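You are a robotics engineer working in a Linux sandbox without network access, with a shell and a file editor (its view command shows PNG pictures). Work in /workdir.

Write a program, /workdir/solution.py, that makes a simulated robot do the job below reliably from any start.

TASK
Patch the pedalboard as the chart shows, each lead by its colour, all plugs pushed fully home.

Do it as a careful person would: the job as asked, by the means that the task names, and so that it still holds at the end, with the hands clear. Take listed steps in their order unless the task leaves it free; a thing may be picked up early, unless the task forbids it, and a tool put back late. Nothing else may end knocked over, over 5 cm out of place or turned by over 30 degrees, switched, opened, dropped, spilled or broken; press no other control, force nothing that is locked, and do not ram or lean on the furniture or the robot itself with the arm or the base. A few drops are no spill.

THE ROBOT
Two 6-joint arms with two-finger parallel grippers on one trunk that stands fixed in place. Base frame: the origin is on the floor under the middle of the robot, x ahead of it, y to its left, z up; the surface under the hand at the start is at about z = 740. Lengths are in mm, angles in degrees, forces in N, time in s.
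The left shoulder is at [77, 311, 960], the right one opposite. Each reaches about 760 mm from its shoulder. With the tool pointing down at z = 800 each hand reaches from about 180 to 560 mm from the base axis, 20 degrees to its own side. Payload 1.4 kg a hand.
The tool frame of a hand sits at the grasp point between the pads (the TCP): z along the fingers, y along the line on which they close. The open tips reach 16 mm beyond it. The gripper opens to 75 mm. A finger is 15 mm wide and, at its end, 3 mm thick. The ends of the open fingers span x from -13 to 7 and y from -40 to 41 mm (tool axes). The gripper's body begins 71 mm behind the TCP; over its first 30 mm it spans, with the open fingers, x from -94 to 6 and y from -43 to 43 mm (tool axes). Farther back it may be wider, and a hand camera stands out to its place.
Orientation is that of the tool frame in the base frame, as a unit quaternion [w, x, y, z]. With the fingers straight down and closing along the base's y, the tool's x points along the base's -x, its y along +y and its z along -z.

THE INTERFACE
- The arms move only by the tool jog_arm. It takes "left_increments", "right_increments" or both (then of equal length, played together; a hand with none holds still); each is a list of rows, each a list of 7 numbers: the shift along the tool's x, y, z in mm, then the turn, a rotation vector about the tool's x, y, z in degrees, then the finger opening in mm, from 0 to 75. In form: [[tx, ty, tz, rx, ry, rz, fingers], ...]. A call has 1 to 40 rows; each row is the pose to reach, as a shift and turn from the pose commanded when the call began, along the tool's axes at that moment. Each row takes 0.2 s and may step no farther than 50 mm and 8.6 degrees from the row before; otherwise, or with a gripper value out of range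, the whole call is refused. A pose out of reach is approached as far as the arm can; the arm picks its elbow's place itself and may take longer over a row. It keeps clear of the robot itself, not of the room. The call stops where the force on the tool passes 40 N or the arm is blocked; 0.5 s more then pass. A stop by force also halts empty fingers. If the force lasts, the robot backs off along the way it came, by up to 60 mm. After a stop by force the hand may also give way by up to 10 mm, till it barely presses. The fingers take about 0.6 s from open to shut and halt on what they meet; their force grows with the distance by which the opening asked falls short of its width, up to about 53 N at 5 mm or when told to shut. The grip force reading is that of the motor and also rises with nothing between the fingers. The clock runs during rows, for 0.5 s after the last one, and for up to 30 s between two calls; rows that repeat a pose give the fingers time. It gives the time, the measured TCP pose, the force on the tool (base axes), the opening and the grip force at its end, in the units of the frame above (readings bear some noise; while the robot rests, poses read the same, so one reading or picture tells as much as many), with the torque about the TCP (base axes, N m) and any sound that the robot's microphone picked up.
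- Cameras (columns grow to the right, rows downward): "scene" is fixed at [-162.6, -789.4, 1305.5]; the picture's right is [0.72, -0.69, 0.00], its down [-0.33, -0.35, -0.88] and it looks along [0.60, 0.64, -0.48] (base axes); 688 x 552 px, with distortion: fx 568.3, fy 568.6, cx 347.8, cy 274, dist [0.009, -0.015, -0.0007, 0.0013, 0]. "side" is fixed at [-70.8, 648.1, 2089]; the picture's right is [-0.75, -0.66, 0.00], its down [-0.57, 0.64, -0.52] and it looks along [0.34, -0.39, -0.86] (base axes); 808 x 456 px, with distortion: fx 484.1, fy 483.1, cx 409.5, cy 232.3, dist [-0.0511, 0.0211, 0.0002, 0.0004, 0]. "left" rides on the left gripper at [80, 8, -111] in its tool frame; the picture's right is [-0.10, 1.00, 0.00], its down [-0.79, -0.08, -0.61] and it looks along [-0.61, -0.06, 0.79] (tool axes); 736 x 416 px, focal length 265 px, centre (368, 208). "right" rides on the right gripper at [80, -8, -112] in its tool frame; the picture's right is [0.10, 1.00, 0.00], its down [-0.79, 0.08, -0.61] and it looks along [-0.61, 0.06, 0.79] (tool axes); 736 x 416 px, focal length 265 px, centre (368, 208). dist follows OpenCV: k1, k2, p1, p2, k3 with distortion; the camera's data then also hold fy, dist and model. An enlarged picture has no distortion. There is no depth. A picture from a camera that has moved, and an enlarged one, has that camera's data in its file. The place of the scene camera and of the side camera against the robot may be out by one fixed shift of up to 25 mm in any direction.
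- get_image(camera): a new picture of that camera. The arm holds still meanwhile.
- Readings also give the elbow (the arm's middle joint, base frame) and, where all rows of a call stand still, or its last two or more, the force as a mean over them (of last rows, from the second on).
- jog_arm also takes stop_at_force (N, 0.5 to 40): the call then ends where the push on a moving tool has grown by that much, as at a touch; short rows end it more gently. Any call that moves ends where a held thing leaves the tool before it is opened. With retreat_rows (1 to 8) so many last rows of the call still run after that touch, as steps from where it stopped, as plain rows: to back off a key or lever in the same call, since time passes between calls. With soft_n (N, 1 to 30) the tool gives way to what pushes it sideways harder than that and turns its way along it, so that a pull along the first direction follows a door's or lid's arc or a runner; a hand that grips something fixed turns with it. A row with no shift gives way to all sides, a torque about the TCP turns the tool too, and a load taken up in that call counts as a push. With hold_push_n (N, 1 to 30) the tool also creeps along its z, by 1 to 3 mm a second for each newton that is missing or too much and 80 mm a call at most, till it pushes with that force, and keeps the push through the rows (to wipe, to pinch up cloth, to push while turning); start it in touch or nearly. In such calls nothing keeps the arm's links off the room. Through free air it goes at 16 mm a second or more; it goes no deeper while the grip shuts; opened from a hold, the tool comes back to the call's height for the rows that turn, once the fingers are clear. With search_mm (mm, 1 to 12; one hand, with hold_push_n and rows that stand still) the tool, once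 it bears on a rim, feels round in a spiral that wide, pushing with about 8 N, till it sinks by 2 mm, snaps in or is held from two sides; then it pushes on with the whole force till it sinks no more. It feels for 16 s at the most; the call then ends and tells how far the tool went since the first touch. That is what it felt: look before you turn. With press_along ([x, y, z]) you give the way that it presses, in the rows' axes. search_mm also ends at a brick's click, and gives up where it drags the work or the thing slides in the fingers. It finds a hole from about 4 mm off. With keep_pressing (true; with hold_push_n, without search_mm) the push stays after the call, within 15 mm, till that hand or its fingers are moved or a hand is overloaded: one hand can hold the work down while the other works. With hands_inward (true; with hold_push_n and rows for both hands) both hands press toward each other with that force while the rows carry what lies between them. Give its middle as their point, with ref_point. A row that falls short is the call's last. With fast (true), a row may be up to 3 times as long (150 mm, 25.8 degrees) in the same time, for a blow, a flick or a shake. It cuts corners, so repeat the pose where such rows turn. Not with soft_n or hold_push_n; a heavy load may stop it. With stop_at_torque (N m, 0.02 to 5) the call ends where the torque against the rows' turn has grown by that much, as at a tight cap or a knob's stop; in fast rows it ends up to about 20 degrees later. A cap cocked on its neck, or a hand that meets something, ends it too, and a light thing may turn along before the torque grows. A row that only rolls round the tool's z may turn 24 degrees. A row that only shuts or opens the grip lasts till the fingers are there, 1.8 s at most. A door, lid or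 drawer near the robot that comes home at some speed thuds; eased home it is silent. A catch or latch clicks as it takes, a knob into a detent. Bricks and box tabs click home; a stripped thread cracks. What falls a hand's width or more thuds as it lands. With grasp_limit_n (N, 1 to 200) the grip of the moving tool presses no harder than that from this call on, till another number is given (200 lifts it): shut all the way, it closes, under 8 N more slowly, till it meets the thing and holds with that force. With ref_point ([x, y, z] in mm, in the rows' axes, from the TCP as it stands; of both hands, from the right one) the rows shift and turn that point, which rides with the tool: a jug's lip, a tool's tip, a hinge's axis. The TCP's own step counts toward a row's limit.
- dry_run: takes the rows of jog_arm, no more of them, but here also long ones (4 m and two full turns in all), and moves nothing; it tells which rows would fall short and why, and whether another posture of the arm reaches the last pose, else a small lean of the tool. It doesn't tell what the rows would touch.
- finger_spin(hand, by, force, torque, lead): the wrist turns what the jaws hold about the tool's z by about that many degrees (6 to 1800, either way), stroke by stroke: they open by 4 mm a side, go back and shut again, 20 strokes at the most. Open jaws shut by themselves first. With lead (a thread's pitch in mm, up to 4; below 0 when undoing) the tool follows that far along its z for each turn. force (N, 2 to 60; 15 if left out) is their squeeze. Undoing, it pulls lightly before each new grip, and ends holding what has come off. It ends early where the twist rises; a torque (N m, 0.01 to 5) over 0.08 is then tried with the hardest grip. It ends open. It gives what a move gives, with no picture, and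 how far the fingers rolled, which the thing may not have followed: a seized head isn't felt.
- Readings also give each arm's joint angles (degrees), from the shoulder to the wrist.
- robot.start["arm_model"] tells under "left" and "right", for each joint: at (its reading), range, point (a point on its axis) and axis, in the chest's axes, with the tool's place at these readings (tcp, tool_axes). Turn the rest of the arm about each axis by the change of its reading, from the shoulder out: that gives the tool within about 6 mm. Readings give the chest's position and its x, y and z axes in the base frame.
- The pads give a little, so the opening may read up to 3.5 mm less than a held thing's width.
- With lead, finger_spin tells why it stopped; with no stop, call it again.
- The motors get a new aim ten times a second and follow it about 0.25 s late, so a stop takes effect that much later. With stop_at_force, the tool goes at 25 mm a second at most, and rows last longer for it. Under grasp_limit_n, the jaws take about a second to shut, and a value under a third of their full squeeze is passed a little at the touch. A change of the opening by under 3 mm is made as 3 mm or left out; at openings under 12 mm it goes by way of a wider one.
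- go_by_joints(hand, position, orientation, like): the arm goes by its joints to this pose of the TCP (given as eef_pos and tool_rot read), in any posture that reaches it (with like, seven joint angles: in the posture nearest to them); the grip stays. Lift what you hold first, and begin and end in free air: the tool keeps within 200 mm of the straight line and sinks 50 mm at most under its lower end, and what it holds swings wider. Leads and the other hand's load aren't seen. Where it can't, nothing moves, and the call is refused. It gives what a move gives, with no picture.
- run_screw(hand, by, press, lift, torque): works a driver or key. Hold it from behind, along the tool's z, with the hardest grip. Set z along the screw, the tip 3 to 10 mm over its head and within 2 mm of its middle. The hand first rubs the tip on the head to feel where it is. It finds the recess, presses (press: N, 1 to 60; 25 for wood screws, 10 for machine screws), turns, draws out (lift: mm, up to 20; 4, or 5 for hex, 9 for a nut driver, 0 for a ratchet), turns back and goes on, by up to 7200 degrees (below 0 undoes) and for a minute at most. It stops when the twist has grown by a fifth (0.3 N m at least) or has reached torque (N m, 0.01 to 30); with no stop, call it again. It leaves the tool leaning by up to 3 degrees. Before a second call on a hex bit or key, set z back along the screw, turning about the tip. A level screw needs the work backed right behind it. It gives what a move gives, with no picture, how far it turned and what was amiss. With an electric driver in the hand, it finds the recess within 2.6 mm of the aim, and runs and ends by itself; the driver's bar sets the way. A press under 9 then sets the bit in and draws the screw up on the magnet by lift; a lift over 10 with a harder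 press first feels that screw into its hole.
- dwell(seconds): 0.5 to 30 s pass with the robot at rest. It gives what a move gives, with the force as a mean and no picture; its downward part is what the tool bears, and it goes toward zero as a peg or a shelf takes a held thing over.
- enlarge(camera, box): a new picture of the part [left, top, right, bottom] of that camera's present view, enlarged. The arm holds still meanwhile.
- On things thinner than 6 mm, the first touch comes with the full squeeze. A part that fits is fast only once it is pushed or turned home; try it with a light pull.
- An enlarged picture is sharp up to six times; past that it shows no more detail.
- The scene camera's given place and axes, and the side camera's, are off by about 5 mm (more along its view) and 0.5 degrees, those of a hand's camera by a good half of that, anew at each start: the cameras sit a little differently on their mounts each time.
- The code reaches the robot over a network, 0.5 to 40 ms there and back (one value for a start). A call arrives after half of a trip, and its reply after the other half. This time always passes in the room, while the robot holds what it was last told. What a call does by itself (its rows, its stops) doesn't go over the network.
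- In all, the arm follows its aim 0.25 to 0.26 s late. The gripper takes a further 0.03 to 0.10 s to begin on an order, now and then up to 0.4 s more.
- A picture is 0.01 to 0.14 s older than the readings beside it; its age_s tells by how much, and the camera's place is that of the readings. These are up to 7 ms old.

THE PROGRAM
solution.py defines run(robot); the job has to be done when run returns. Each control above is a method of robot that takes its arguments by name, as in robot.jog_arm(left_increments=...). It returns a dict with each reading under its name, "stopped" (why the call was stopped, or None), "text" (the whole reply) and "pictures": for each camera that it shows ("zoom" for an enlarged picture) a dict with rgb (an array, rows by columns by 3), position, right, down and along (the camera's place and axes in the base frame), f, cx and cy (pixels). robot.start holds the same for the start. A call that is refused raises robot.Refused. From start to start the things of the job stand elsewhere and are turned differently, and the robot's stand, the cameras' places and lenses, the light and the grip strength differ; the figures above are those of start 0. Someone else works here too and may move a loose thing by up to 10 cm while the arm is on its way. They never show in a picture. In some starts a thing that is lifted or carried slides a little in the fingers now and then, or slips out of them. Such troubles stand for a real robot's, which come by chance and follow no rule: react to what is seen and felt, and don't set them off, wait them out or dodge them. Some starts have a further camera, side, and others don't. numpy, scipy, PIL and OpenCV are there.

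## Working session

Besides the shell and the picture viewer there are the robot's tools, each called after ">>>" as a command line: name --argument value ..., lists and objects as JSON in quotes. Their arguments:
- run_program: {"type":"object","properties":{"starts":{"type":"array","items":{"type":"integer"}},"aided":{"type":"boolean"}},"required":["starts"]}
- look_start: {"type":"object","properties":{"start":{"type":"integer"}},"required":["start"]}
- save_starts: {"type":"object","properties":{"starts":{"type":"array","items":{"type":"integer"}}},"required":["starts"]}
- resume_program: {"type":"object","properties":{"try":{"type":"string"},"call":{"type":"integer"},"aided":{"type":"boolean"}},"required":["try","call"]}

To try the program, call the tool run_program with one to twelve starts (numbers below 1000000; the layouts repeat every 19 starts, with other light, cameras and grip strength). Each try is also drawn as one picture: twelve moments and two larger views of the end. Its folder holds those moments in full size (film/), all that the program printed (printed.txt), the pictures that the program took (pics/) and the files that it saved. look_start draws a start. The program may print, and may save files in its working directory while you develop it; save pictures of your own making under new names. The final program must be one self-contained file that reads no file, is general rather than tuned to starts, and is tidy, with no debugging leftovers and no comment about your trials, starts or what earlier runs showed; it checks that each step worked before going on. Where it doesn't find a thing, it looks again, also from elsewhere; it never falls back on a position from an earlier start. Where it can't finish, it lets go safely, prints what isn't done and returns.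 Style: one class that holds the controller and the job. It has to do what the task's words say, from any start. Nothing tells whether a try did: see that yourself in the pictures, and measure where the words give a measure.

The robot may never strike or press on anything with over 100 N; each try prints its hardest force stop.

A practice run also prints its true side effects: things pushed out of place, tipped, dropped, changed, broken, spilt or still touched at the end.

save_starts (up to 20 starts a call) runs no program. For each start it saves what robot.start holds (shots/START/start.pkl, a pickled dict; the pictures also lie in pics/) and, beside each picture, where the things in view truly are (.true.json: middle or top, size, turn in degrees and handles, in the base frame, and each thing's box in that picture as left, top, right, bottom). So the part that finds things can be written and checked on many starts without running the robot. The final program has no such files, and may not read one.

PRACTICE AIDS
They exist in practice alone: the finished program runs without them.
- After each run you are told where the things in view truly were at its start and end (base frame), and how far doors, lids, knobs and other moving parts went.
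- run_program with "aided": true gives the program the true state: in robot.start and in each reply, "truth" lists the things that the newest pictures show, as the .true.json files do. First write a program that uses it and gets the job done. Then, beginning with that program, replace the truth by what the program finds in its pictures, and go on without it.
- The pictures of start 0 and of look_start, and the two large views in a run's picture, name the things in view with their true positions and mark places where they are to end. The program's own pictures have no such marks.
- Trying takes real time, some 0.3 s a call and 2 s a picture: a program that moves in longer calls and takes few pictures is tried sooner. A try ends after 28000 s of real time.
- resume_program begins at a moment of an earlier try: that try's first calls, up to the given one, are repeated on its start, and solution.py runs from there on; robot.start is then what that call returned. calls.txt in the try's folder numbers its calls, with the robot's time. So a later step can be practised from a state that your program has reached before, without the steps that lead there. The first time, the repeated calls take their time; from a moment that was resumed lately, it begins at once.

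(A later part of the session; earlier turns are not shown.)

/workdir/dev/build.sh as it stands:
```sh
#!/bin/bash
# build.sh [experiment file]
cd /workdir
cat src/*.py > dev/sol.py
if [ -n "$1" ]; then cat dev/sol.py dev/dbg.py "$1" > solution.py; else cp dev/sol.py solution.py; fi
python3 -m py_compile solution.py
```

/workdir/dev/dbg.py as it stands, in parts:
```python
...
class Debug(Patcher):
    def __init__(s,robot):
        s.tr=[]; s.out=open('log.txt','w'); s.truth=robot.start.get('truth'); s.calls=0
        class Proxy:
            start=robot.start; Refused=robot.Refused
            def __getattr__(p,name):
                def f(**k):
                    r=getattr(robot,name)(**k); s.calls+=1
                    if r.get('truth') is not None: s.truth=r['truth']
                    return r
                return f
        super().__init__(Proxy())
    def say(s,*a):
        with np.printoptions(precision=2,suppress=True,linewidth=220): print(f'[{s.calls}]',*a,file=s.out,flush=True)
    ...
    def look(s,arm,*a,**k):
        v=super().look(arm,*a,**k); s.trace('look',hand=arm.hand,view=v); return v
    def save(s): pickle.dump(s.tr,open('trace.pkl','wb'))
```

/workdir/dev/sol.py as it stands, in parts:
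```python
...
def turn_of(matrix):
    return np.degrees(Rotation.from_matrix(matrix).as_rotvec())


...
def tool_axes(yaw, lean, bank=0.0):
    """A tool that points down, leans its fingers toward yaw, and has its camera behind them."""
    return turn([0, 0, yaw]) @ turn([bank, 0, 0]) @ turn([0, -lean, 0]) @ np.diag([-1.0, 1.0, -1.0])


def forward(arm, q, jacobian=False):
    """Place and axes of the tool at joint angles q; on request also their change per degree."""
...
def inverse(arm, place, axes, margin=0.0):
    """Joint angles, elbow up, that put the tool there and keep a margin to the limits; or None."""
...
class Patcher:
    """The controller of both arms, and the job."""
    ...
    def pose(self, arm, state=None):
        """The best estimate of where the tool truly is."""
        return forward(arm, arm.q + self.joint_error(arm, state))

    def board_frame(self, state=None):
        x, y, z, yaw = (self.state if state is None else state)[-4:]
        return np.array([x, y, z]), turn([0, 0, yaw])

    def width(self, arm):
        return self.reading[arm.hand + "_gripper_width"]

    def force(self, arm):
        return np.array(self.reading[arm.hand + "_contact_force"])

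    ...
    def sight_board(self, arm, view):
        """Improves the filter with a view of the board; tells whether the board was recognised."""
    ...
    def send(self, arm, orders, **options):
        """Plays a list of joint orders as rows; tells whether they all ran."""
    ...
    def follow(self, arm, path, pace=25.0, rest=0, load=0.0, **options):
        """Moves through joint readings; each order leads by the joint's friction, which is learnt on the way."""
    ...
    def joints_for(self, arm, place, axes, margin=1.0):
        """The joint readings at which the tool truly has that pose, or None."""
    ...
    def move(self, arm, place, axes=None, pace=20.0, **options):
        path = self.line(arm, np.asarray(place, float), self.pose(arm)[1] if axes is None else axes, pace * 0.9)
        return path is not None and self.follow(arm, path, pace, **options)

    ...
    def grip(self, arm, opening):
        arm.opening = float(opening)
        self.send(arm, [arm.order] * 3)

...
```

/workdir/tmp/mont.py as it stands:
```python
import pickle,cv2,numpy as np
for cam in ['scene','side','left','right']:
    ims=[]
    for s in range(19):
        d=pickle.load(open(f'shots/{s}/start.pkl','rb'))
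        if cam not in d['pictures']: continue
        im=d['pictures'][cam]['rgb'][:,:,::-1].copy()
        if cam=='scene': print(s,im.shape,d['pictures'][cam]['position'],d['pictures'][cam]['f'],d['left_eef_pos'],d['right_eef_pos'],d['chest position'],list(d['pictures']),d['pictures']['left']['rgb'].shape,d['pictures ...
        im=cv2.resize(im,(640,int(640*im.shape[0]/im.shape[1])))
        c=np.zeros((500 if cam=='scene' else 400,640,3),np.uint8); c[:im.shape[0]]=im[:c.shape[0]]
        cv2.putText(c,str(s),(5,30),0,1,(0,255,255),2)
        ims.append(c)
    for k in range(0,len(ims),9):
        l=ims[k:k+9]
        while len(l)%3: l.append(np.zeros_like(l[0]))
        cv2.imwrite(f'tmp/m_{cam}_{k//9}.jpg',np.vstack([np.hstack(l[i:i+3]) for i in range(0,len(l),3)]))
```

View /workdir/start0/pics/000_scene.png

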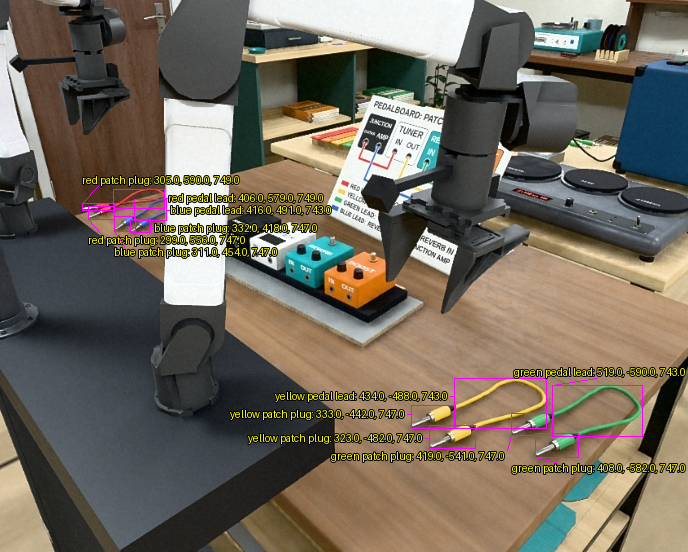

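```bash
cd /workdir && ls runs/007_start4 runs/007_start4/pics runs/007_start4/film && cat runs/007_start4/log.txt | cut -c1-260 && cat dev/mont.py && cat shots/4/pics/000_scene.true.json | head -c 2500
```

```text
runs/007_start4:
calls.txt
film
film.png
log.txt
pics
printed.txt
solution.py
trace.pkl

runs/007_start4/film:
00_0s.png
01_8s.png
02_19s.png
03_25s.png
04_30s.png
05_34s.png
06_39s.png
07_42s.png
08_44s.png
09_47s.png
10_51s.png
11_51s.png

runs/007_start4/pics:
000_left.json
000_left.png
000_right.json
000_right.png
000_scene.json
000_scene.png
000_side.json
000_side.png
005_left.json
005_left.png
007_left.json
007_left.png
010_left.json
010_left.png
015_left.json
015_left.png
022_zoom.json
022_zoom.png
031_zoom.json
031_zoom.png
033_zoom.json
033_zoom.png
035_scene.json
035_scene.png
036_side.json
036_side.png
037_zoom.json
037_zoom.png
039_scene.json
039_scene.png
040_side.json
040_side.png
042_scene.json
042_scene.png
043_side.json
043_side.png
044_left.json
044_left.png
046_scene.json
046_scene.png
047_side.json
047_side.png
048_left.json
048_left.png
050_scene.json
050_scene.png
051_side.json
051_side.png
053_scene.json
053_scene.png
054_side.json
054_side.png
056_scene.json
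056_scene.png
057_side.json
057_side.png
060_scene.json
060_scene.png
061_side.json
061_side.png
062_left.json
062_left.png
[4] look hand=left
[4] board step=[  1.36  -3.22  -2.92   8.75 -11.86  11.09] agree=303 sought=337 sd=[0.09 0.26 0.13 0.44 0.23 0.32]
[6] look hand=left
[6] board step=[-0.45 -0.55  0.34  1.91 -0.68  4.51] agree=210 sought=265 sd=[0.13 0.28 0.16 0.8  0.47 0.66]
[8] look hand=left
[8] board step=[ 0.55  0.27 -0.66 -1.19 -2.95 -4.76] agree=260 sought=307 sd=[0.07 0.19 0.14 0.37 0.24 0.21]
[8] [ 1.63 -1.13  1.36 -3.18  1.74 -1.93  0.24  0.26 -0.01 -0.15  0.05 -0.18  0.1   0.09  0.13  0.15  0.08  0.17]
[12] look hand=left
[17] settle tries=4 miss=[0.38 0.56 0.11] spin=[ 0.04 -0.3  -0.02]
[18] look hand=left
[25] settle tries=6 miss=[ 1.59  0.08 -1.79] spin=[-0.01 -0.25 -0.01]
[26] look hand=left
[26] [-8.3 -2.1  8.1]
[27] w 13.0 53.1 [-6.7 -1.8  6.4]
[28] look hand=left
[31] lift60 [('blue p', [526.0, 467.0, 747.0], -96.0, 90), ('blue p', [518.0, 428.0, 801.0], -97.0, 90)]
[32] look hand=left
[35] lift220 [('blue p', [499.0, 479.0, 764.0], -179.0, 50), ('blue p', [457.0, 424.0, 962.0], -97.0, 89)]
[38] high [('blue p', [366.0, 399.0, 777.0], 155.0, 8), ('blue p', [308.0, 303.0, 1070.0], -51.0, 86)]
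[39] look hand=left
[42] high2 [('blue p', [356.0, 413.0, 768.0], -87.0, 39), ('blue p', [330.0, 335.0, 983.0], -5.0, 91)]
[43] look hand=left
[46] down [('blue p', [384.0, 356.0, 758.0], 3.0, 62), ('blue p', [328.0, 252.0, 886.0], -18.0, 91)]
[49] down [('blue p', [427.0, 158.0, 747.0], 39.0, 90), ('blue p', [331.0, 151.0, 789.0], -29.0, 90)]
[52] down [('blue p', [408.0, 63.0, 747.0], 30.0, 90), ('blue p', [333.0, 49.0, 751.0], -29.0, 90)]
[56] rel [('blue p', [409.0, 64.0, 747.0], 30.0, 90), ('blue p', [335.0, 51.0, 748.0], -26.0, 85)]
[57] look hand=left
import sys,cv2,numpy as np,os
# usage: mont.py out cols width files...
out,cols,w=sys.argv[1],int(sys.argv[2]),int(sys.argv[3])
ims=[]
for f in sys.argv[4:]:
    im=cv2.imread(f); im=cv2.resize(im,(w,int(w*im.shape[0]/im.shape[1])),interpolation=cv2.INTER_AREA)
    cv2.putText(im,os.path.basename(f)[:-4],(4,16),0,0.5,(0,255,255),1); ims.append(im)
rows=[]
for i in range(0,len(ims),cols):
    l=ims[i:i+cols]; h=max(a.shape[0] for a in l); c=np.zeros((h,w*cols,3),np.uint8)
    for j,a in enumerate(l): c[:a.shape[0],j*w:(j+1)*w]=a
    rows.append(c)
cv2.imwrite(out,np.vstack(rows),[1,90])
{"time_s": 0.0, "things": [{"name": "red pedal lead", "centre": [510.0, 527.0, 743.0], "corners": [[437.0, 504.0, 747.0], [570.0, 517.0, 742.0], [565.0, 553.0, 742.0], [435.0, 546.0, 747.0]], "top_z": 747.0, "box": [161, 404, 261, 442]}, {"name": "red patch plug", "centre": [400.0, 544.0, 747.0], "size": [14.0, 14.0, 70.0], "yaw": -88.0, "tilt": 90, "foot_top_z": [740.0, 754.0], "box": [240, 437, 290, 457]}, {"name": "red patch plug", "centre": [402.0, 502.0, 747.0], "size": [14.0, 14.0, 70.0], "yaw": -88.0, "tilt": 90, "foot_top_z": [740.0, 754.0], "box": [260, 421, 309, 441]}, {"name": "yellow pedal lead", "centre": [537.0, -414.0, 743.0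], "corners": [[476.0, -460.0, 747.0], [598.0, -416.0, 742.0], [580.0, -373.0, 742.0], [460.0, -421.0, 747.0]], "top_z": 747.0, "box": [476, 240, 499, 248]}, {"name": "yellow patch plug", "centre": [428.0, -434.0, 747.0], "size": [14.0, 14.0, 70.0], "yaw": -69.0, "tilt": 90, "foot_top_z": [740.0, 754.0], "box": [499, 243, 531, 250]}, {"name": "yellow patch plug", "centre": [443.0, -473.0, 747.0], "size": [14.0, 14.0, 70.0], "yaw": -69.0, "tilt": 90, "foot_top_z": [740.0, 754.0], "box": [499, 238, 530, 244]}, {"name": "green pedal lead", "centre": [617.0, -590.0, 743.0], "corners": [[656.0, -629.0, 742.0], [678.0, -584.0, 742.0], [553.0, -547.0, 747.0], [540.0, -587.0, 747.0]], "top_z": 747.0, "box": [443, 218, 493, 229]}, {"name": "green patch plug", "centre": [519.0, -536.0, 747.0], "size": [14.0, 14.0, 70.0], "yaw": -108.0, "tilt": 90, "foot_top_z": [740.0, 754.0], "box": [481, 227, 506, 235]}, {"name": "green patch plug", "centre": [507.0, -576.0, 747.0], "size": [14.0, 14.0, 70.0], "yaw": -108.0, "tilt": 90, "foot_top_z": [740.0, 754.0], "box": [493, 223, 516, 232]}, {"name": "blue pedal lead", "centre": [631.0, 428.0, 743.0], "corners": [[679.0, 400.0, 742.0], [685.0, 448.0, 742.0], [560.0, 458.0, 747.0], [554.0, 417.0, 747.0]], "top_z": 747.0, "box": [153, 357, 233, 390]}, {"name": "blue patch plug", "centre": [526.0, 463.0, 747.0], "size": [14.0, 14.0, 70.0], "yaw": -98.0, "tilt": 90, "foot_top_z": [740.0, 754.0], "box": [210, 385, 248, 405]}, {"name": "blue patch plug", "centre": [520.0, 422.0, 747.0], "size": [14.0, 14.0, 70.0], "yaw": -98.0, "tilt": 90, "foot_top_z": [740.0, 754.0], "box": [232, 375, 270, 394]}, {"name": "pedalboard", "centre": [530.0, -45.0, 789.0], "size": [430.0, 112.0, 81.0], "yaw": -105.0, "tilt": 0, "foot_top_z": [749.0, 830.0], "box": [294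, 229, 487, 323]}, {"name": "patching work board",
```

```bash
cd /workdir && python3 dev/mont.py tmp/a.jpg 2 736 runs/007_start4/pics/{005_left,007_left,010_left,015_left,022_zoom,037_zoom,044_left,062_left}.png
```

```text
(no output)
```

View /workdir/tmp/a.jpg

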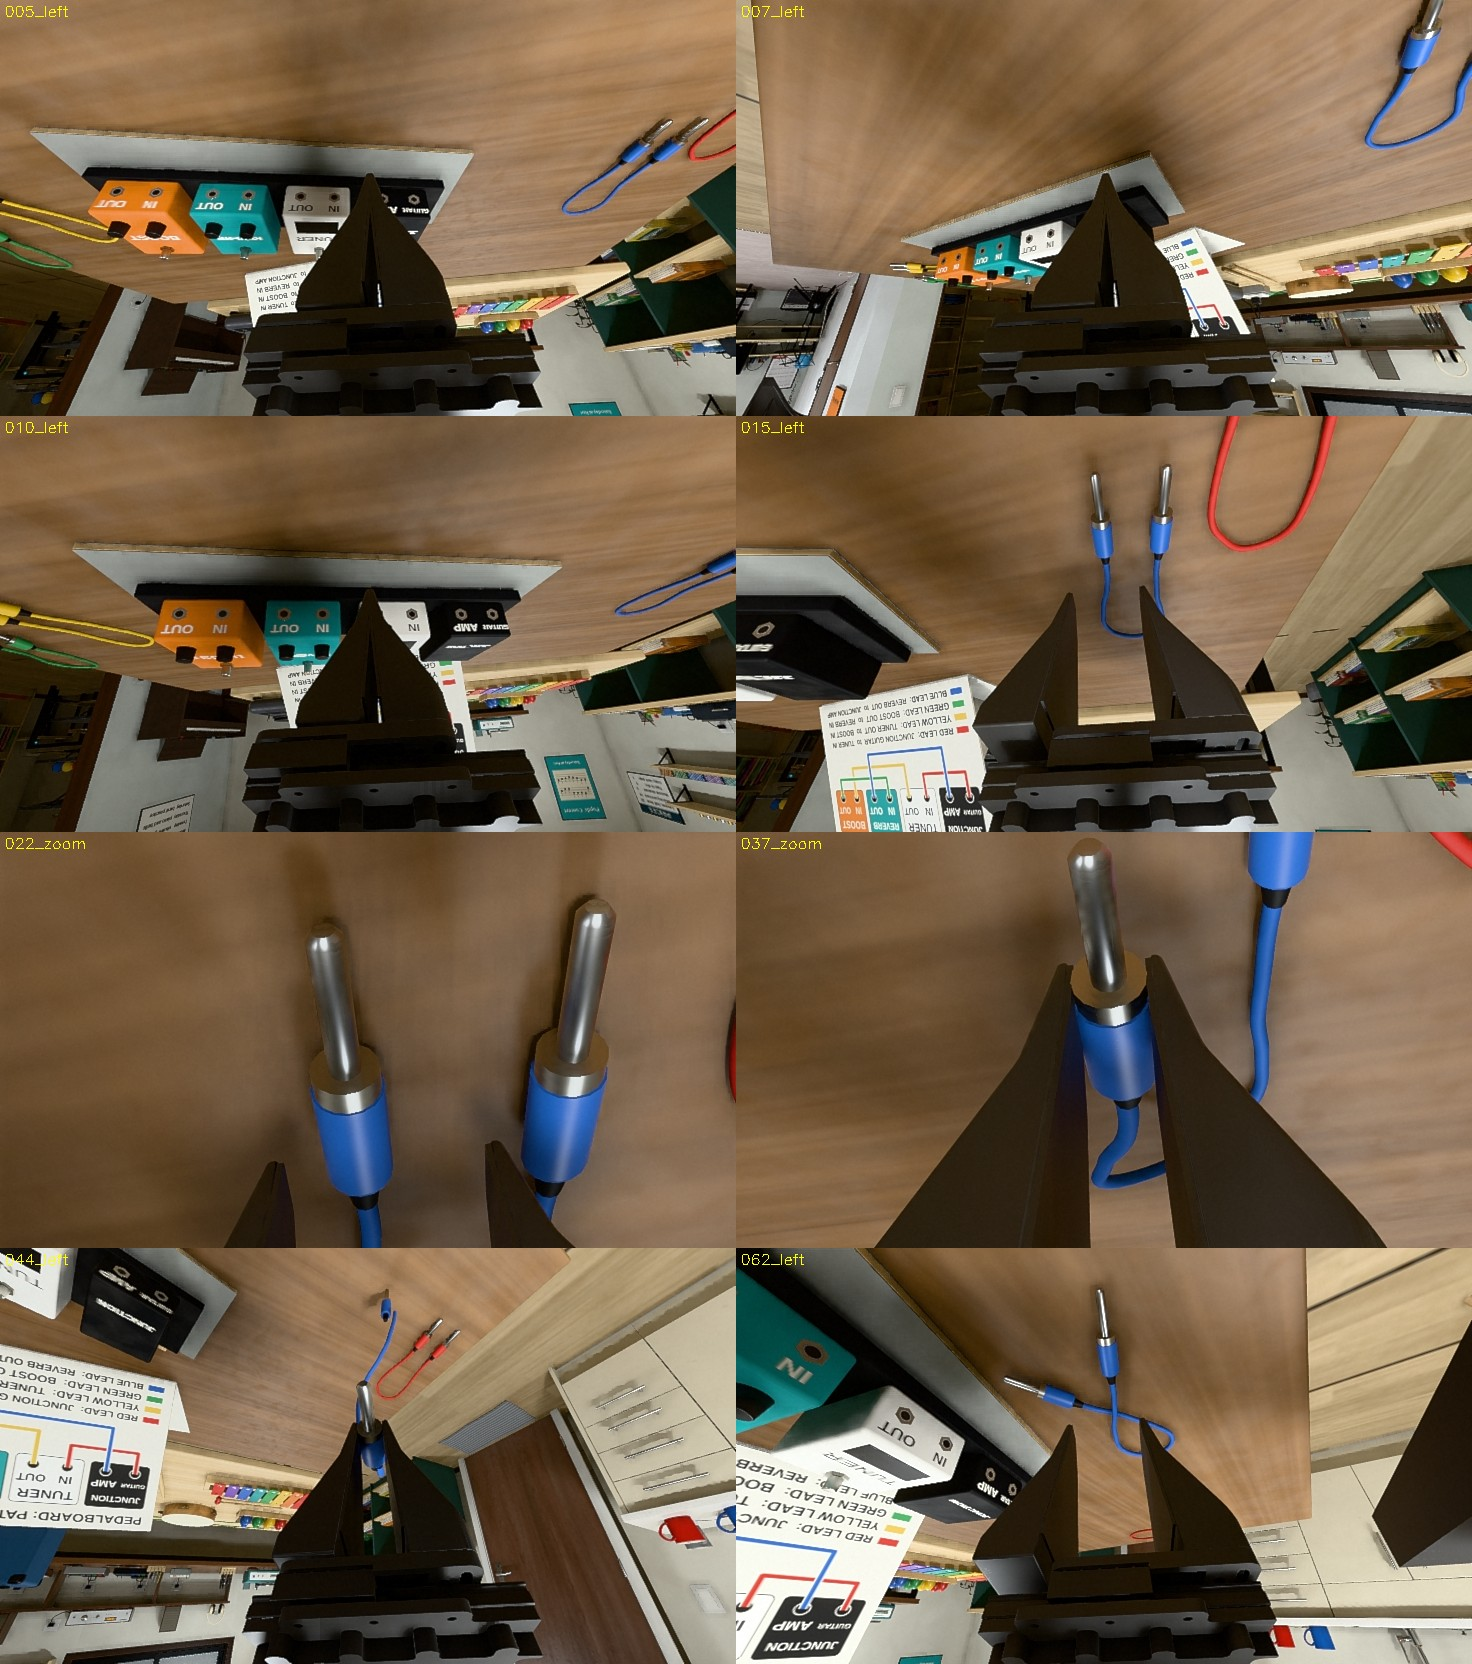

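```bash
cd /workdir && python3 - <<'E'
import cv2,json,numpy as np
a=cv2.imread('shots/0/pics/000_side.png'); b=cv2.imread('shots/0/pics/000_scene.png')
cv2.imwrite('tmp/a.png',cv2.resize(a,None,fx=2,fy=2,interpolation=cv2.INTER_CUBIC))
print(open('shots/0/pics/000_side.json').read()); print(open('shots/0/pics/000_scene.json').read())
E
```

```text
{"position": [-70.8, 648.1, 2089.0], "right": [-0.7508, -0.6605, 0.0], "down": [-0.5658, 0.6431, -0.516], "along": [0.3408, -0.3875, -0.8566], "f": 484.1, "cx": 409.5, "cy": 232.3, "fy": 483.1, "dist": [-0.0511, 0.0211, 0.0002, 0.0004, 0], "model": "radial", "age_s": 0.04}
{"position": [-162.6, -789.4, 1305.5], "right": [0.7249, -0.6889, 0.0], "down": [-0.3309, -0.3481, -0.8771], "along": [0.6042, 0.6358, -0.4803], "f": 568.3, "cx": 347.8, "cy": 274.0, "fy": 568.6, "dist": [0.009, -0.015, -0.0007, 0.0013, 0], "model": "radial", "age_s": 0.025}
```

View /workdir/tmp/a.png

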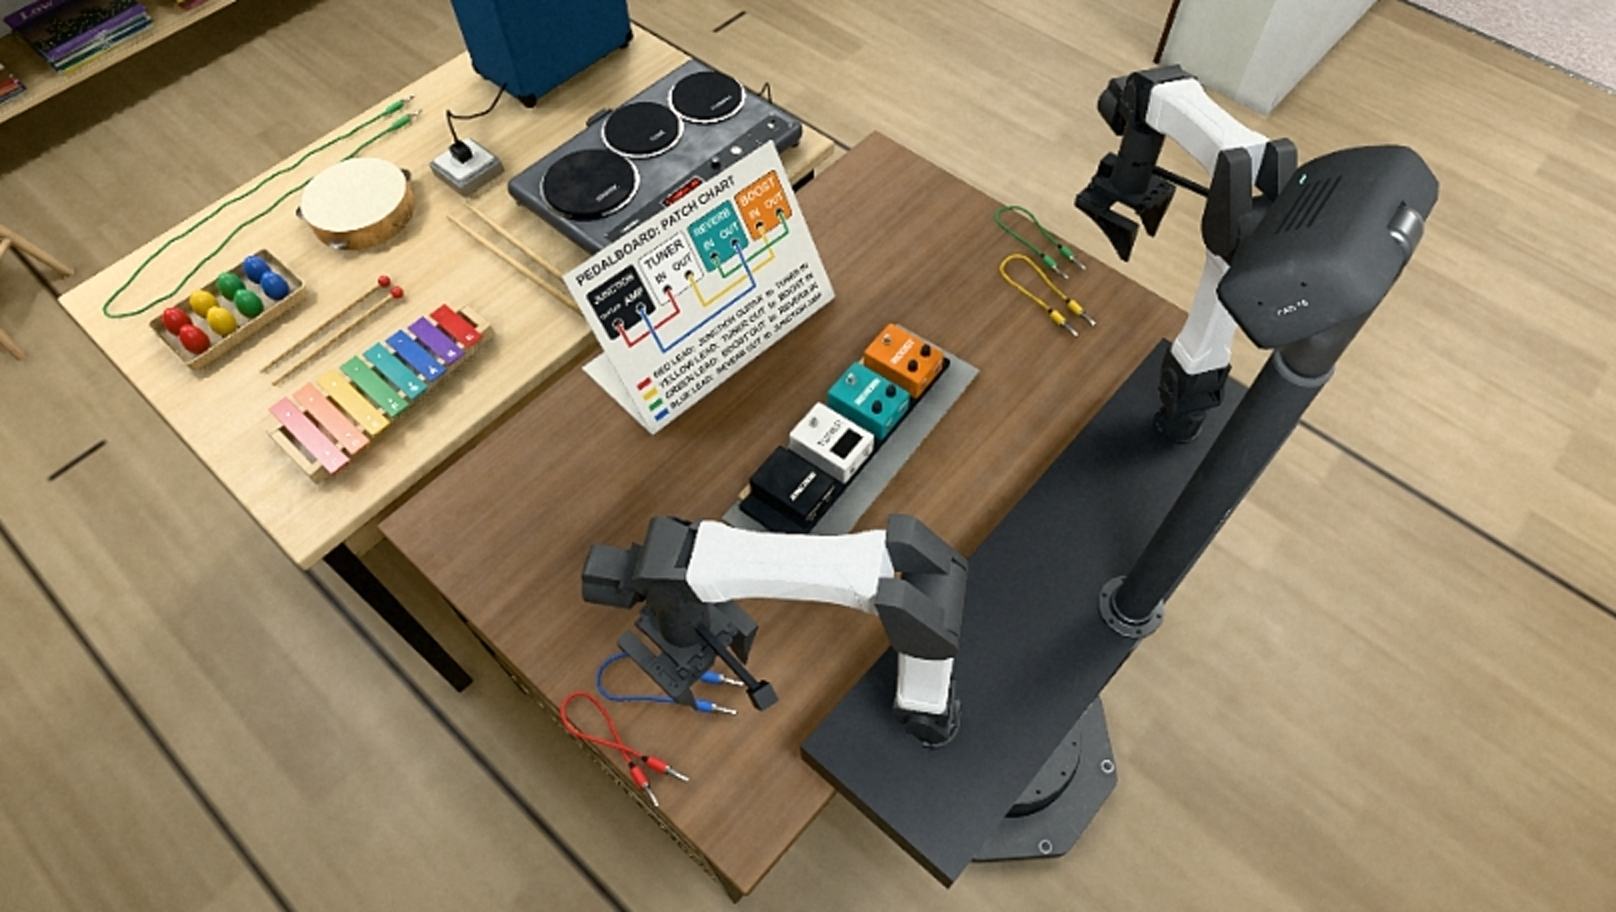

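```bash
cd /workdir && cat > tmp/tri.py <<'E'
import cv2,json,numpy as np,glob
def cam(f):
    d=json.load(open(f)); R=np.array([d['right'],d['down'],d['along']]).T
    K=np.array([[d['f'],0,d['cx']],[0,d.get('fy',d['f']),d['cy']],[0,0,1]])
    return np.array(d['position']),R,K,np.array(d.get('dist',[0]*5),float)
def ray(c,px):
    u=cv2.undistortPoints(np.array([[px]],float),c[2],c[3])[0,0]; r=c[1]@np.r_[u,1]; return r/np.linalg.norm(r)
def tri(*obs):
    A=0;b=0
    for c,px in obs:
        r=ray(c,px);P=np.eye(3)-np.outer(r,r);A=A+P;b=b+P@c[0]
    return np.linalg.solve(A,b)
def lev(c,px,z):
    r=ray(c,px);return c[0]+r*(z-c[0][2])/r[2]
if __name__=='__main__':
    S=cam('shots/0/pics/000_side.json');C=cam('shots/0/pics/000_scene.json')
    p=tri((S,(582.5,169)),(C,(335,417)));print(p)
    print(lev(S,(401.5,375),p[2]),lev(S,(475,443),p[2]))
    print('chart TL',tri((S,(281.5,137)),(C,(374,95))),'BR',tri((S,(417,149)),(C,(449,274))),lev(S,(417,149),740),lev(S,(327,216.5),740),lev(S,(291.5,184),740))
    print('table',[lev(S,q,740).round() for q in[(190,263),(371,450),(437,65)]])
    print('yellow tip',tri((S,(546,161)),(C,(411,423))))
E
python3 tmp/tri.py; python3 - <<'E'
import pickle
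d=pickle.load(open('/workdir/shots/0/start.pkl','rb'))
print(d.keys()); print(d['arm_model']['left'])
E
```

```text
[ 150.37610803 -443.09069133  875.1740373 ]
[152.15900122 424.78136768 875.1740373 ] [-82.95139499 430.26939522 875.1740373 ]
chart TL [ 841.45301791  174.02675761 1030.93369694] BR [ 656.02962451 -220.1459854   773.97478184] [ 679.51621298 -246.22820345  740.        ] [712.41052518 172.86404    740.        ] [903.55223016 161.29084456 740.        ]
table [array([913., 582., 740.]), array([107., 597., 740.]), array([ 916., -646.,  740.])]
yellow tip [ 273.14502426 -455.09258525  798.54699782]
dict_keys(['stopped', 'text', 't', 'left_eef_pos', 'left_tool_rot', 'left_contact_force', 'left_torque', 'left_gripper_width', 'left_grip_force', 'left_joint angles', 'left_elbow', 'right_eef_pos', 'right_tool_rot', 'right_contact_force', 'right_torque', 'right_gripper_width', 'right_grip_force', 'right_joint angles', 'right_elbow', 'chest position', 'chest axes', 'pictures', 'arm_model'])
{'at': [-32.21, 5.64, 0.0, 97.09, 78.0, 90.64, -31.63], 'range': [[-148.0, 173.0], [-88.0, 118.0], [0.0, 0.0], [2.0, 175.0], [-88.0, 88.0], [2.0, 178.0], [-118.0, 118.0]], 'point': [[60.0, 300.0, -40.9], [76.9, 310.6, 0.0], [76.9, 310.6, 0.0], [98.9, 324.5, 262.7], [312.3, 458.9, 267.3], [344.9, 479.4, 192.8], [310.9, 458.5, 158.0]], 'axis': [[0.0, 0.0, -1.0], [-0.533, 0.8461, 0.0], [0.0, 0.0, 0.0], [-0.533, 0.8461, 0.0], [-0.533, 0.8461, 0.0], [0.8461, 0.5329, -0.0127], [0.0167, -0.0026, 0.9999]], 'slides': [False, False, False, False, False, False, False], 'tcp': [264.7, 458.4, 27.7], 'tool_axes': [[-0.9998, -0.0101, 0.0166], [-0.01, 0.9999, 0.0028], [-0.0167, 0.0026, -0.9999]]}
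```

```bash
cd /workdir && python3 - <<'E'
s=open('dev/dbg.py').read()
s=s.replace("    def save(s)","""    def send(s,arm,orders,**k):
        ok=super().send(arm,orders,**k)
        s.moves.append(dict(hand=arm.hand,call=s.calls,order=np.array(orders[-1]),q=arm.q.copy(),F=s.force(arm),M=np.array(s.reading[arm.hand+'_torque']),ok=ok,t=s.reading['t'],pose=s.pose(arm),w=s.width(arm),text=s.reading['text']))
        return ok
    def save(s): pickle.dump(s.moves,open('moves.pkl','wb')); s.save2()
    def save2(s)""").replace("s.tr=[];","s.tr=[]; s.moves=[];")
open('dev/dbg.py','w').write(s)
E
cat > tmp/exp.py <<'E'
def run(robot):
    d=Debug(robot)
    try: job(d,robot)
    finally: d.save()
def job(d,robot):
    b=[t for t in d.truth if t['name']=='pedalboard'][0]
    d.state[-4:]=[*b['centre'][:2],740,b['yaw']+90]; d.covariance[-4:,-4:]=np.diag([.3,.3,.3,.3])**2
    L,R=d.arms['left'],d.arms['right']
    def joint(a,p,ax): d.follow(a,list(np.linspace(a.q,d.joints_for(a,np.array(p,float),ax),6)[1:]),pace=35)
    for a in (L,R):
        d.look(a,[368,170],3); d.grip(a,36); d.look(a,[368,170],6); d.grip(a,14); d.look(a,[368,170],6)
    d.grip(L,0)
    for p,yaw,lean in[([350,100,900],0,15),([380,250,860],-40,25),([350,100,860],0,30)]:
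        joint(L,p,tool_axes(yaw,lean)); d.sight_board(L,d.look(L))
    o,B=d.board_frame(); ax=B@tool_axes(0,30)
    d.move(L,o+B@[-85,150,55],ax); d.sight_board(L,d.look(L)); o,B=d.board_frame()
    d.move(L,o+B@[-68,150,55],ax,pace=8)
    base=L.order.copy()
    for k in range(1,14):
        p,a=forward(L,base)
        q=inverse(L,p+B[:,0]*k*4,a)
        ok=d.send(L,[q,q]); d.say(k,ok,'ord-q',L.order-L.q,'F',d.force(L),d.reading['left_torque'],(d.pose(L)[0]-o)@B,turn_of(d.pose(L)[1]@ax.T))
        if not ok or np.linalg.norm(d.force(L))>32: break
    d.sight_board(L,d.look(L))
    d.send(L,list(np.linspace(L.order,base,5)[1:])); d.move(L,o+B@[-85,150,55],ax); d.sight_board(L,d.look(L)); d.move(L,o+B@[-120,150,155],ax)
E
dev/build.sh tmp/exp.py
```

```text
(no output)
```

>>> run_program --starts '[4,14]' --aided true

```text
start 4: the program ran to its end; ended at 36 s after 38 calls; force stops 0; side effects: none; picture: runs/008_start4/film.png
truly, at the start (base frame, mm): red pedal lead middle [510.0, 527.0, 743.0]; red patch plug middle [400.0, 544.0, 747.0], turned -88.0 degrees; red patch plug middle [402.0, 502.0, 747.0], turned -88.0 degrees; yellow pedal lead middle [537.0, -414.0, 743.0]; yellow patch plug middle [428.0, -434.0, 747.0], turned -69.0 degrees; yellow patch plug middle [443.0, -473.0, 747.0], turned -69.0 degrees; green pedal lead middle [617.0, -590.0, 743.0]; green patch plug middle [519.0, -536.0, 747.0], turned -108.0 degrees; green patch plug middle [507.0, -576.0, 747.0], turned -108.0 degrees; blue pedal lead middle [631.0, 428.0, 743.0]; blue patch plug middle [526.0, 463.0, 747.0], turned -98.0 degrees; blue patch plug middle [520.0, 422.0, 747.0], turned -98.0 degrees; pedalboard middle [530.0, -45.0, 789.0], turned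 -105.0 degrees; patching work board middle [516.0, -41.0, 751.0], turned -105.0 degrees
truly, at the end (base frame, mm): red pedal lead middle [510.0, 527.0, 743.0]; red patch plug middle [400.0, 544.0, 747.0], turned -88.0 degrees; red patch plug middle [402.0, 502.0, 747.0], turned -88.0 degrees; yellow pedal lead middle [537.0, -414.0, 743.0]; yellow patch plug middle [428.0, -434.0, 747.0], turned -69.0 degrees; yellow patch plug middle [443.0, -473.0, 747.0], turned -69.0 degrees; green pedal lead middle [617.0, -590.0, 743.0]; green patch plug middle [519.0, -536.0, 747.0], turned -108.0 degrees; green patch plug middle [507.0, -576.0, 747.0], turned -108.0 degrees; blue pedal lead middle [631.0, 428.0, 743.0]; blue patch plug middle [526.0, 463.0, 747.0], turned -98.0 degrees; blue patch plug middle [520.0, 422.0, 747.0], turned -98.0 degrees; pedalboard middle [531.0, -45.0, 789.0], turned -105.0 degrees; patching work board middle [516.0, -41.0, 751.0], turned -105.0 degrees

start 14: the program ran to its end; ended at 35 s after 38 calls; force stops 0; side effects: none; picture: runs/008_start14/film.png
truly, at the start (base frame, mm): red pedal lead middle [547.0, 594.0, 743.0]; red patch plug middle [437.0, 606.0, 747.0], turned -85.0 degrees; red patch plug middle [440.0, 564.0, 747.0], turned -85.0 degrees; yellow pedal lead middle [653.0, -281.0, 743.0]; yellow patch plug middle [544.0, -305.0, 747.0], turned -67.0 degrees; yellow patch plug middle [561.0, -343.0, 747.0], turned -67.0 degrees; green pedal lead middle [492.0, -426.0, 743.0]; green patch plug middle [394.0, -479.0, 747.0], turned -50.0 degrees; green patch plug middle [421.0, -512.0, 747.0], turned -51.0 degrees; blue pedal lead middle [536.0, 495.0, 743.0]; blue patch plug middle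 [425.0, 500.0, 747.0], turned -81.0 degrees; blue patch plug middle [431.0, 458.0, 747.0], turned -81.0 degrees; pedalboard middle [517.0, 47.0, 789.0], turned -88.0 degrees; patching work board middle [502.0, 47.0, 751.0], turned -88.0 degrees
truly, at the end (base frame, mm): red pedal lead middle [547.0, 594.0, 743.0]; red patch plug middle [437.0, 606.0, 747.0], turned -85.0 degrees; red patch plug middle [440.0, 564.0, 747.0], turned -85.0 degrees; yellow pedal lead middle [653.0, -281.0, 743.0]; yellow patch plug middle [544.0, -305.0, 747.0], turned -67.0 degrees; yellow patch plug middle [561.0, -343.0, 747.0], turned -67.0 degrees; green pedal lead middle [492.0, -426.0, 743.0]; green patch plug middle [394.0, -479.0, 747.0], turned -50.0 degrees; green patch plug middle [421.0, -512.0, 747.0], turned -51.0 degrees; blue pedal lead middle [536.0, 495.0, 743.0]; blue patch plug middle [425.0, 500.0, 747.0], turned -81.0 degrees; blue patch plug middle [431.0, 458.0, 747.0], turned -81.0 degrees; pedalboard middle [518.0, 47.0, 789.0], turned -88.0 degrees; patching work board middle [503.0, 47.0, 751.0], turned -88.0 degrees; guitar pickup leaflet middle [399.0, 402.0, 558.0], turned -90.0 degrees
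```

```bash
cd /workdir && grep -v look runs/008_start4/log.txt | cut -c1-220; cat > tmp/stiff.py <<'E'
import sys; sys.path.insert(0,'dev')
from sol import *
import pickle
np.set_printoptions(precision=2,suppress=True,linewidth=200)
def mk(start,hand):
    class Rb: pass
    r=Rb(); r.start=pickle.load(open(f'shots/{start}/start.pkl','rb')); return Patcher(r).arms[hand]
if __name__=='__main__':
  for s in(4,14):
    a=mk(s,'left'); M=pickle.load(open(f'runs/008_start{s}/moves.pkl','rb'))
    M=[m for m in M if m['hand']=='left']
    T=[];E=[]
    for m in M:
        p,ax,J=forward(a,m['q'],True)
        tau=np.degrees(J[:3]).T@m['F']/1000+J[3:].T@m['M']
        T.append(tau);E.append(np.radians(m['q']-m['order']))
        print(m['call'],tau,np.degrees(E[-1]))
    T=np.array(T)[3:];E=np.array(E)[3:]
    for j in range(6):
        c=np.polyfit(E[:,j],T[:,j],1);print(j,c,np.std(T[:,j]-np.polyval(c,E[:,j])))
  print(M[-5]['text'])
E
python3 tmp/stiff.py
```

```text
[13] board step=[  1.13  -3.24  -2.96   8.3  -15.22  10.58] agree=291 sought=331 sd=[0.1  0.27 0.14 0.44 0.24 0.33]
[15] board step=[-0.22 -0.49  0.6   2.02  2.26  3.49] agree=225 sought=276 sd=[0.13 0.27 0.16 0.79 0.47 0.64]
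[17] board step=[ 0.69  0.15 -0.87 -0.62 -1.17 -1.12] agree=269 sought=337 sd=[0.07 0.19 0.13 0.46 0.22 0.23]
[19] board step=[ 0.05 -0.21  0.39 -2.4   2.61  0.14] agree=181 sought=276 sd=[0.08 0.18 0.1  0.3  0.23 0.19]
[21] 1 True ord-q [-0.44  1.59 -1.16 -0.2   1.03  0.87] F [-8.6  2.3  2.3] [-0.01, -0.17, -0.05] [-68.85 150.23  56.2 ] [0.13 1.12 1.35]
[22] 2 True ord-q [-0.49  1.86 -1.29 -1.22  1.01  0.82] F [-10.2   3.4   2.8] [0.02, -0.24, -0.03] [-68.88 150.2   56.55] [0.48 1.93 1.35]
[23] 3 True ord-q [-0.53  2.13 -1.45 -2.22  0.99  0.78] F [-11.9   4.4   5.1] [0.02, -0.32, -0.04] [-68.96 150.27  56.93] [0.84 2.72 1.36]
[24] 4 True ord-q [-0.6   2.26 -1.28 -3.54  0.97  0.74] F [-13.8   3.7   4.5] [-0.06, -0.37, -0.03] [-68.78 150.07  57.42] [1.24 3.66 1.34]
[25] 5 True ord-q [-0.64  2.48 -1.46 -4.4   0.95  0.7 ] F [-14.    4.    6.8] [-0.05, -0.39, -0.06] [-68.65 150.1   57.58] [1.57 4.4  1.35]
[26] 6 True ord-q [-0.69  2.68 -1.52 -5.49  0.94  0.65] F [-16.5   3.4   6.8] [-0.06, -0.47, -0.02] [-68.81 150.01  57.92] [1.95 5.28 1.34]
[27] 7 True ord-q [-0.72  2.88 -1.66 -6.41  0.95  0.61] F [-16.9   5.    7.4] [-0.07, -0.55, -0.06] [-68.7  150.05  58.15] [2.26 6.07 1.35]
[28] 8 True ord-q [-0.74  3.12 -1.77 -7.38  0.92  0.57] F [-17.8   5.3   8.2] [-0.09, -0.57, 0.03] [-68.53 150.22  58.88] [2.6  6.83 1.38]
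[29] 9 True ord-q [-0.78  3.11 -1.52 -8.7   0.9   0.53] F [-18.1   4.9   9. ] [-0.14, -0.6, 0.01] [-68.35 150.31  59.17] [3.04 7.82 1.39]
[30] 10 True ord-q [-0.82  3.27 -1.62 -9.64  0.88  0.49] F [-20.1   4.8  10. ] [-0.12, -0.67, 0.0] [-68.21 150.28  59.51] [3.39 8.62 1.4 ]
[31] 11 True ord-q [ -0.9    3.44  -1.72 -10.63   0.88   0.45] F [-20.    4.8  10.6] [-0.13, -0.67, 0.0] [-68.35 149.96  59.89] [3.75 9.47 1.36]
[32] 12 True ord-q [ -0.94   3.55  -1.79 -11.54   0.86   0.41] F [-20.9   6.4   9.9] [-0.17, -0.71, 0.01] [-68.05 149.86  60.19] [ 4.09 10.26  1.36]
[33] 13 True ord-q [ -0.92   3.76  -2.04 -12.3    0.92   0.38] F [-21.9   5.9  10.9] [-0.13, -0.75, 0.02] [-67.86 150.12  60.57] [ 4.34 11.01  1.38]
[34] board step=[ 0.01  0.2   0.08 -0.36  0.99 -2.81] agree=93 sought=239 sd=[0.11 0.18 0.11 0.27 0.31 0.27]
[37] board step=[ 0.24  0.35  0.32 -2.27  3.24 -3.68] agree=188 sought=265 sd=[0.07 0.15 0.1  0.29 0.22 0.16]
2 [ 0.36 -0.1  -0.12  0.   -0.19  0.04] [ 0.06  0.   -0.04 -0.02  0.02 -0.04]
4 [-0.14  0.04  0.1   0.08  0.09 -0.04] [ 0.06  0.   -0.04 -0.02  0.02 -0.04]
11 [ 0.02  0.08  0.02 -0.06 -0.04  0.01] [ 0.06  0.   -0.04 -0.02  0.02 -0.04]
12 [-0.34 -0.98 -0.77 -0.01  0.12 -0.09] [-0.15 -1.18 -0.59  1.06 -0.78 -1.24]
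14 [ 0.24 -0.37 -1.66 -1.11 -0.14  0.02] [ 0.44  1.17 -0.94  1.53  1.56  2.76]
16 [-0.42  0.44  1.78  1.29  0.22 -0.3 ] [-0.31 -1.3   1.44  0.67 -2.02 -2.94]
18 [-0.09  0.26  1.6   1.18  0.05  0.05] [ 0.57 -1.45  1.29  0.73  1.23  1.3 ]
20 [ 0.24  0.48  2.51  1.76 -0.12 -0.16] [ 0.39 -1.64  1.27 -0.95 -1.02 -0.79]
21 [ 0.52  0.31  2.46  1.78 -0.14 -0.09] [ 0.44 -1.59  1.16  0.2  -1.03 -0.87]
22 [ 0.3   0.35  2.94  2.16 -0.01 -0.12] [ 0.49 -1.86  1.29  1.22 -1.01 -0.82]
23 [ 0.16 -0.44  2.93  2.44  0.06 -0.16] [ 0.53 -2.13  1.45  2.22 -0.99 -0.78]
24 [ 0.79  0.    3.54  2.79 -0.21 -0.08] [ 0.6  -2.26  1.28  3.54 -0.97 -0.74]
25 [ 0.72 -1.01  2.99  2.76 -0.17 -0.12] [ 0.64 -2.48  1.46  4.4  -0.95 -0.7 ]
26 [ 1.38 -0.74  3.65  3.23 -0.38 -0.04] [ 0.69 -2.68  1.52  5.49 -0.94 -0.65]
27 [ 0.78 -0.93  3.72  3.39 -0.15 -0.15] [ 0.72 -2.88  1.66  6.41 -0.95 -0.61]
28 [ 0.71 -1.18  3.79  3.6  -0.14 -0.07] [ 0.74 -3.12  1.77  7.38 -0.92 -0.57]
29 [ 0.96 -1.57  3.54  3.61 -0.26 -0.05] [ 0.78 -3.11  1.52  8.7  -0.9  -0.53]
30 [ 1.36 -1.79  3.82  4.01 -0.36 -0.05] [ 0.82 -3.27  1.62  9.64 -0.88 -0.49]
31 [ 1.34 -2.09  3.6   4.01 -0.36 -0.05] [ 0.9  -3.44  1.72 10.63 -0.88 -0.45]
32 [ 0.79 -1.6   4.16  4.37 -0.19 -0.09] [ 0.94 -3.55  1.79 11.54 -0.86 -0.41]
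33 [ 1.16 -1.96  4.1   4.55 -0.27 -0.06] [ 0.92 -3.76  2.04 12.3  -0.92 -0.38]
35 [ 0.7  -0.27 -1.14 -0.8  -0.31  0.03] [ 0.31  0.46 -0.99  2.33 -1.06 -0.91]
36 [-0.35 -0.36 -1.89 -1.27  0.16  0.09] [-0.59  1.42 -1.08  1.53  0.79  0.7 ]
38 [-0.04  0.93  0.87  0.24  0.01 -0.12] [-0.47  1.04  0.95 -1.93 -0.93 -1.19]
0 [58.68  0.06] 0.31896677280448554
1 [20.71  0.05] 0.6605921700554453
2 [109.73   0.24] 0.5434865077593232
3 [19.06  0.69] 1.1006145409659651
4 [ 1.91 -0.1 ] 0.1690783612282616
5 [ 3.35 -0.05] 0.0553351194608572
2 [ 0.    0.03  0.24  0.22  0.   -0.02] [-0.05 -0.01  0.01 -0.03  0.03  0.  ]
4 [-0.18 -0.02  0.28  0.29  0.12 -0.03] [-0.05 -0.01  0.01 -0.03  0.03  0.  ]
11 [-0.03  0.04 -0.07 -0.1   0.03  0.  ] [-0.06 -0.01  0.01 -0.02  0.03  0.  ]
12 [ 0.03 -0.64 -0.53  0.02 -0.03 -0.04] [-0.35 -0.76 -1.02  2.56 -1.08 -0.94]
14 [ 0.29 -0.45 -2.14 -1.38 -0.15 -0.01] [ 0.59  1.15 -1.    1.19  0.96  1.9 ]
16 [-0.45  0.53  2.07  1.41  0.23 -0.28] [-0.67 -1.21  1.32  0.44 -1.97 -3.04]
18 [ 0.38  0.79  2.37  1.4  -0.13 -0.01] [ 0.39 -1.19  1.11  1.46  0.96  0.78]
20 [ 0.81 -0.61  2.23  1.55 -0.14 -0.01] [ 0.57 -1.9   1.7   0.24 -0.89  0.76]
21 [ 0.89 -1.19  1.98  1.55 -0.15  0.02] [ 0.75 -1.98  1.56  0.82 -0.91  0.99]
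22 [ 0.44 -1.2   2.54  1.93  0.02 -0.01] [ 0.95 -2.22  1.62  1.83 -0.81  0.98]
23 [ 0.9  -1.28  2.84  2.17 -0.17  0.04] [ 1.08 -2.31  1.34  3.35 -0.82  0.96]
24 [ 1.27 -1.81  2.77  2.31 -0.28  0.05] [ 1.15 -2.53  1.43  4.32 -1.01  1.04]
25 [ 1.44 -1.95  3.17  2.67 -0.29  0.04] [ 1.28 -2.9   1.85  4.83 -1.03  1.11]
26 [ 1.72 -2.75  2.51  2.47 -0.4   0.1 ] [ 1.28 -3.06  1.76  6.06 -1.34  1.09]
27 [ 1.68 -2.49  3.26  2.98 -0.4   0.08] [ 1.38 -3.22  1.77  7.13 -1.46  1.06]
28 [ 1.66 -3.    2.99  2.97 -0.38  0.09] [ 1.47 -3.39  1.87  8.05 -1.57  1.12]
29 [ 2.15 -3.29  2.82  2.98 -0.56  0.15] [ 1.59 -3.72  2.24  8.62 -1.65  1.17]
30 [ 2.05 -3.42  2.89  3.11 -0.56  0.14] [ 1.66 -3.84  2.22  9.68 -1.77  1.23]
31 [ 1.92 -3.29  3.29  3.45 -0.48  0.09] [ 1.74 -3.98  2.29 10.59 -1.88  1.28]
32 [ 2.15 -3.73  3.43  3.78 -0.57  0.11] [ 1.82 -4.11  2.29 11.63 -2.01  1.34]
33 [ 2.13 -3.66  3.65  3.97 -0.6   0.15] [ 1.88 -4.19  2.3  12.58 -2.12  1.39]
35 [ 0.65 -2.86 -1.96 -0.62 -0.06 -0.09] [ 0.18 -0.74 -0.93  3.07 -2.03 -0.4 ]
36 [-0.2  -0.01 -1.34 -0.83  0.03 -0.03] [-0.53  1.62 -0.78  0.96 -0.58 -1.05]
38 [-0.58  1.05  1.43  0.58  0.21 -0.16] [-0.51  0.88  1.32 -2.74 -0.39 -0.35]
0 [59.34  0.14] 0.25537679385159956
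1 [40.73 -0.2 ] 0.8767776514452985
2 [86.63  0.03] 0.4884174817119126
3 [15.83  0.56] 0.9453731180426307
4 [ 7.09 -0.09] 0.2221017547334997
5 [ 4.46 -0.03] 0.05703411890321813
t: 29.3
left_eef_pos: [439.1, 199.2, 799.9]
left_tool_rot: [0.183, 0.009, 0.983, 0.026]
left_contact_force: [-22.3, 0.0, 17.4]
left_torque: [-0.05, -0.68, 0.1]
left_gripper_width: 0.0
left_grip_force: 40.0
left_joint angles: [17.0, 29.3, 0.0, 110.8, 20.4, 98.7, 14.4]
left_elbow: [202.9, 255.7, 1190.0]
right_eef_pos: [275.4, -447.6, 1027.3]
right_tool_rot: [0.0, 0.005, 1.0, -0.007]
right_contact_force: [-0.1, -0.8, -0.1]
right_torque: [0.0, -0.04, 0.01]
right_gripper_width: 14.0
right_grip_force: 0.1
right_joint angles: [-29.3, 6.3, 0.0, 87.1, 86.2, 90.7, -28.7]
right_elbow: [103.1, -324.0, 1222.1]
left joints allow a turn about the tool's z of: [130.0, -100.0]
chest position: [-0.6, -0.2, 959.9]
chest axes: [[1.0, 0.0, 0.0006], [0.0, 1.0, 0.0001], [-0.0006, -0.0001, 1.0]]
```

```bash
cd /workdir && ls runs/008_start4/pics | grep png | tr '\n' ' ' && python3 dev/mont.py tmp/a.jpg 3 600 runs/008_start4/pics/00[1-9]_zoom.png runs/008_start4/pics/01[0-9]_zoom.png runs/008_start14/pics/00[1-5]_zoom.png
```

```text
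000_left.png 000_right.png 000_scene.png 000_side.png 001_zoom.png 003_zoom.png 005_zoom.png 006_zoom.png 008_zoom.png 011_zoom.png 014_left.png 017_left.png 019_left.png 021_left.png 039_left.png 042_left.png 
```

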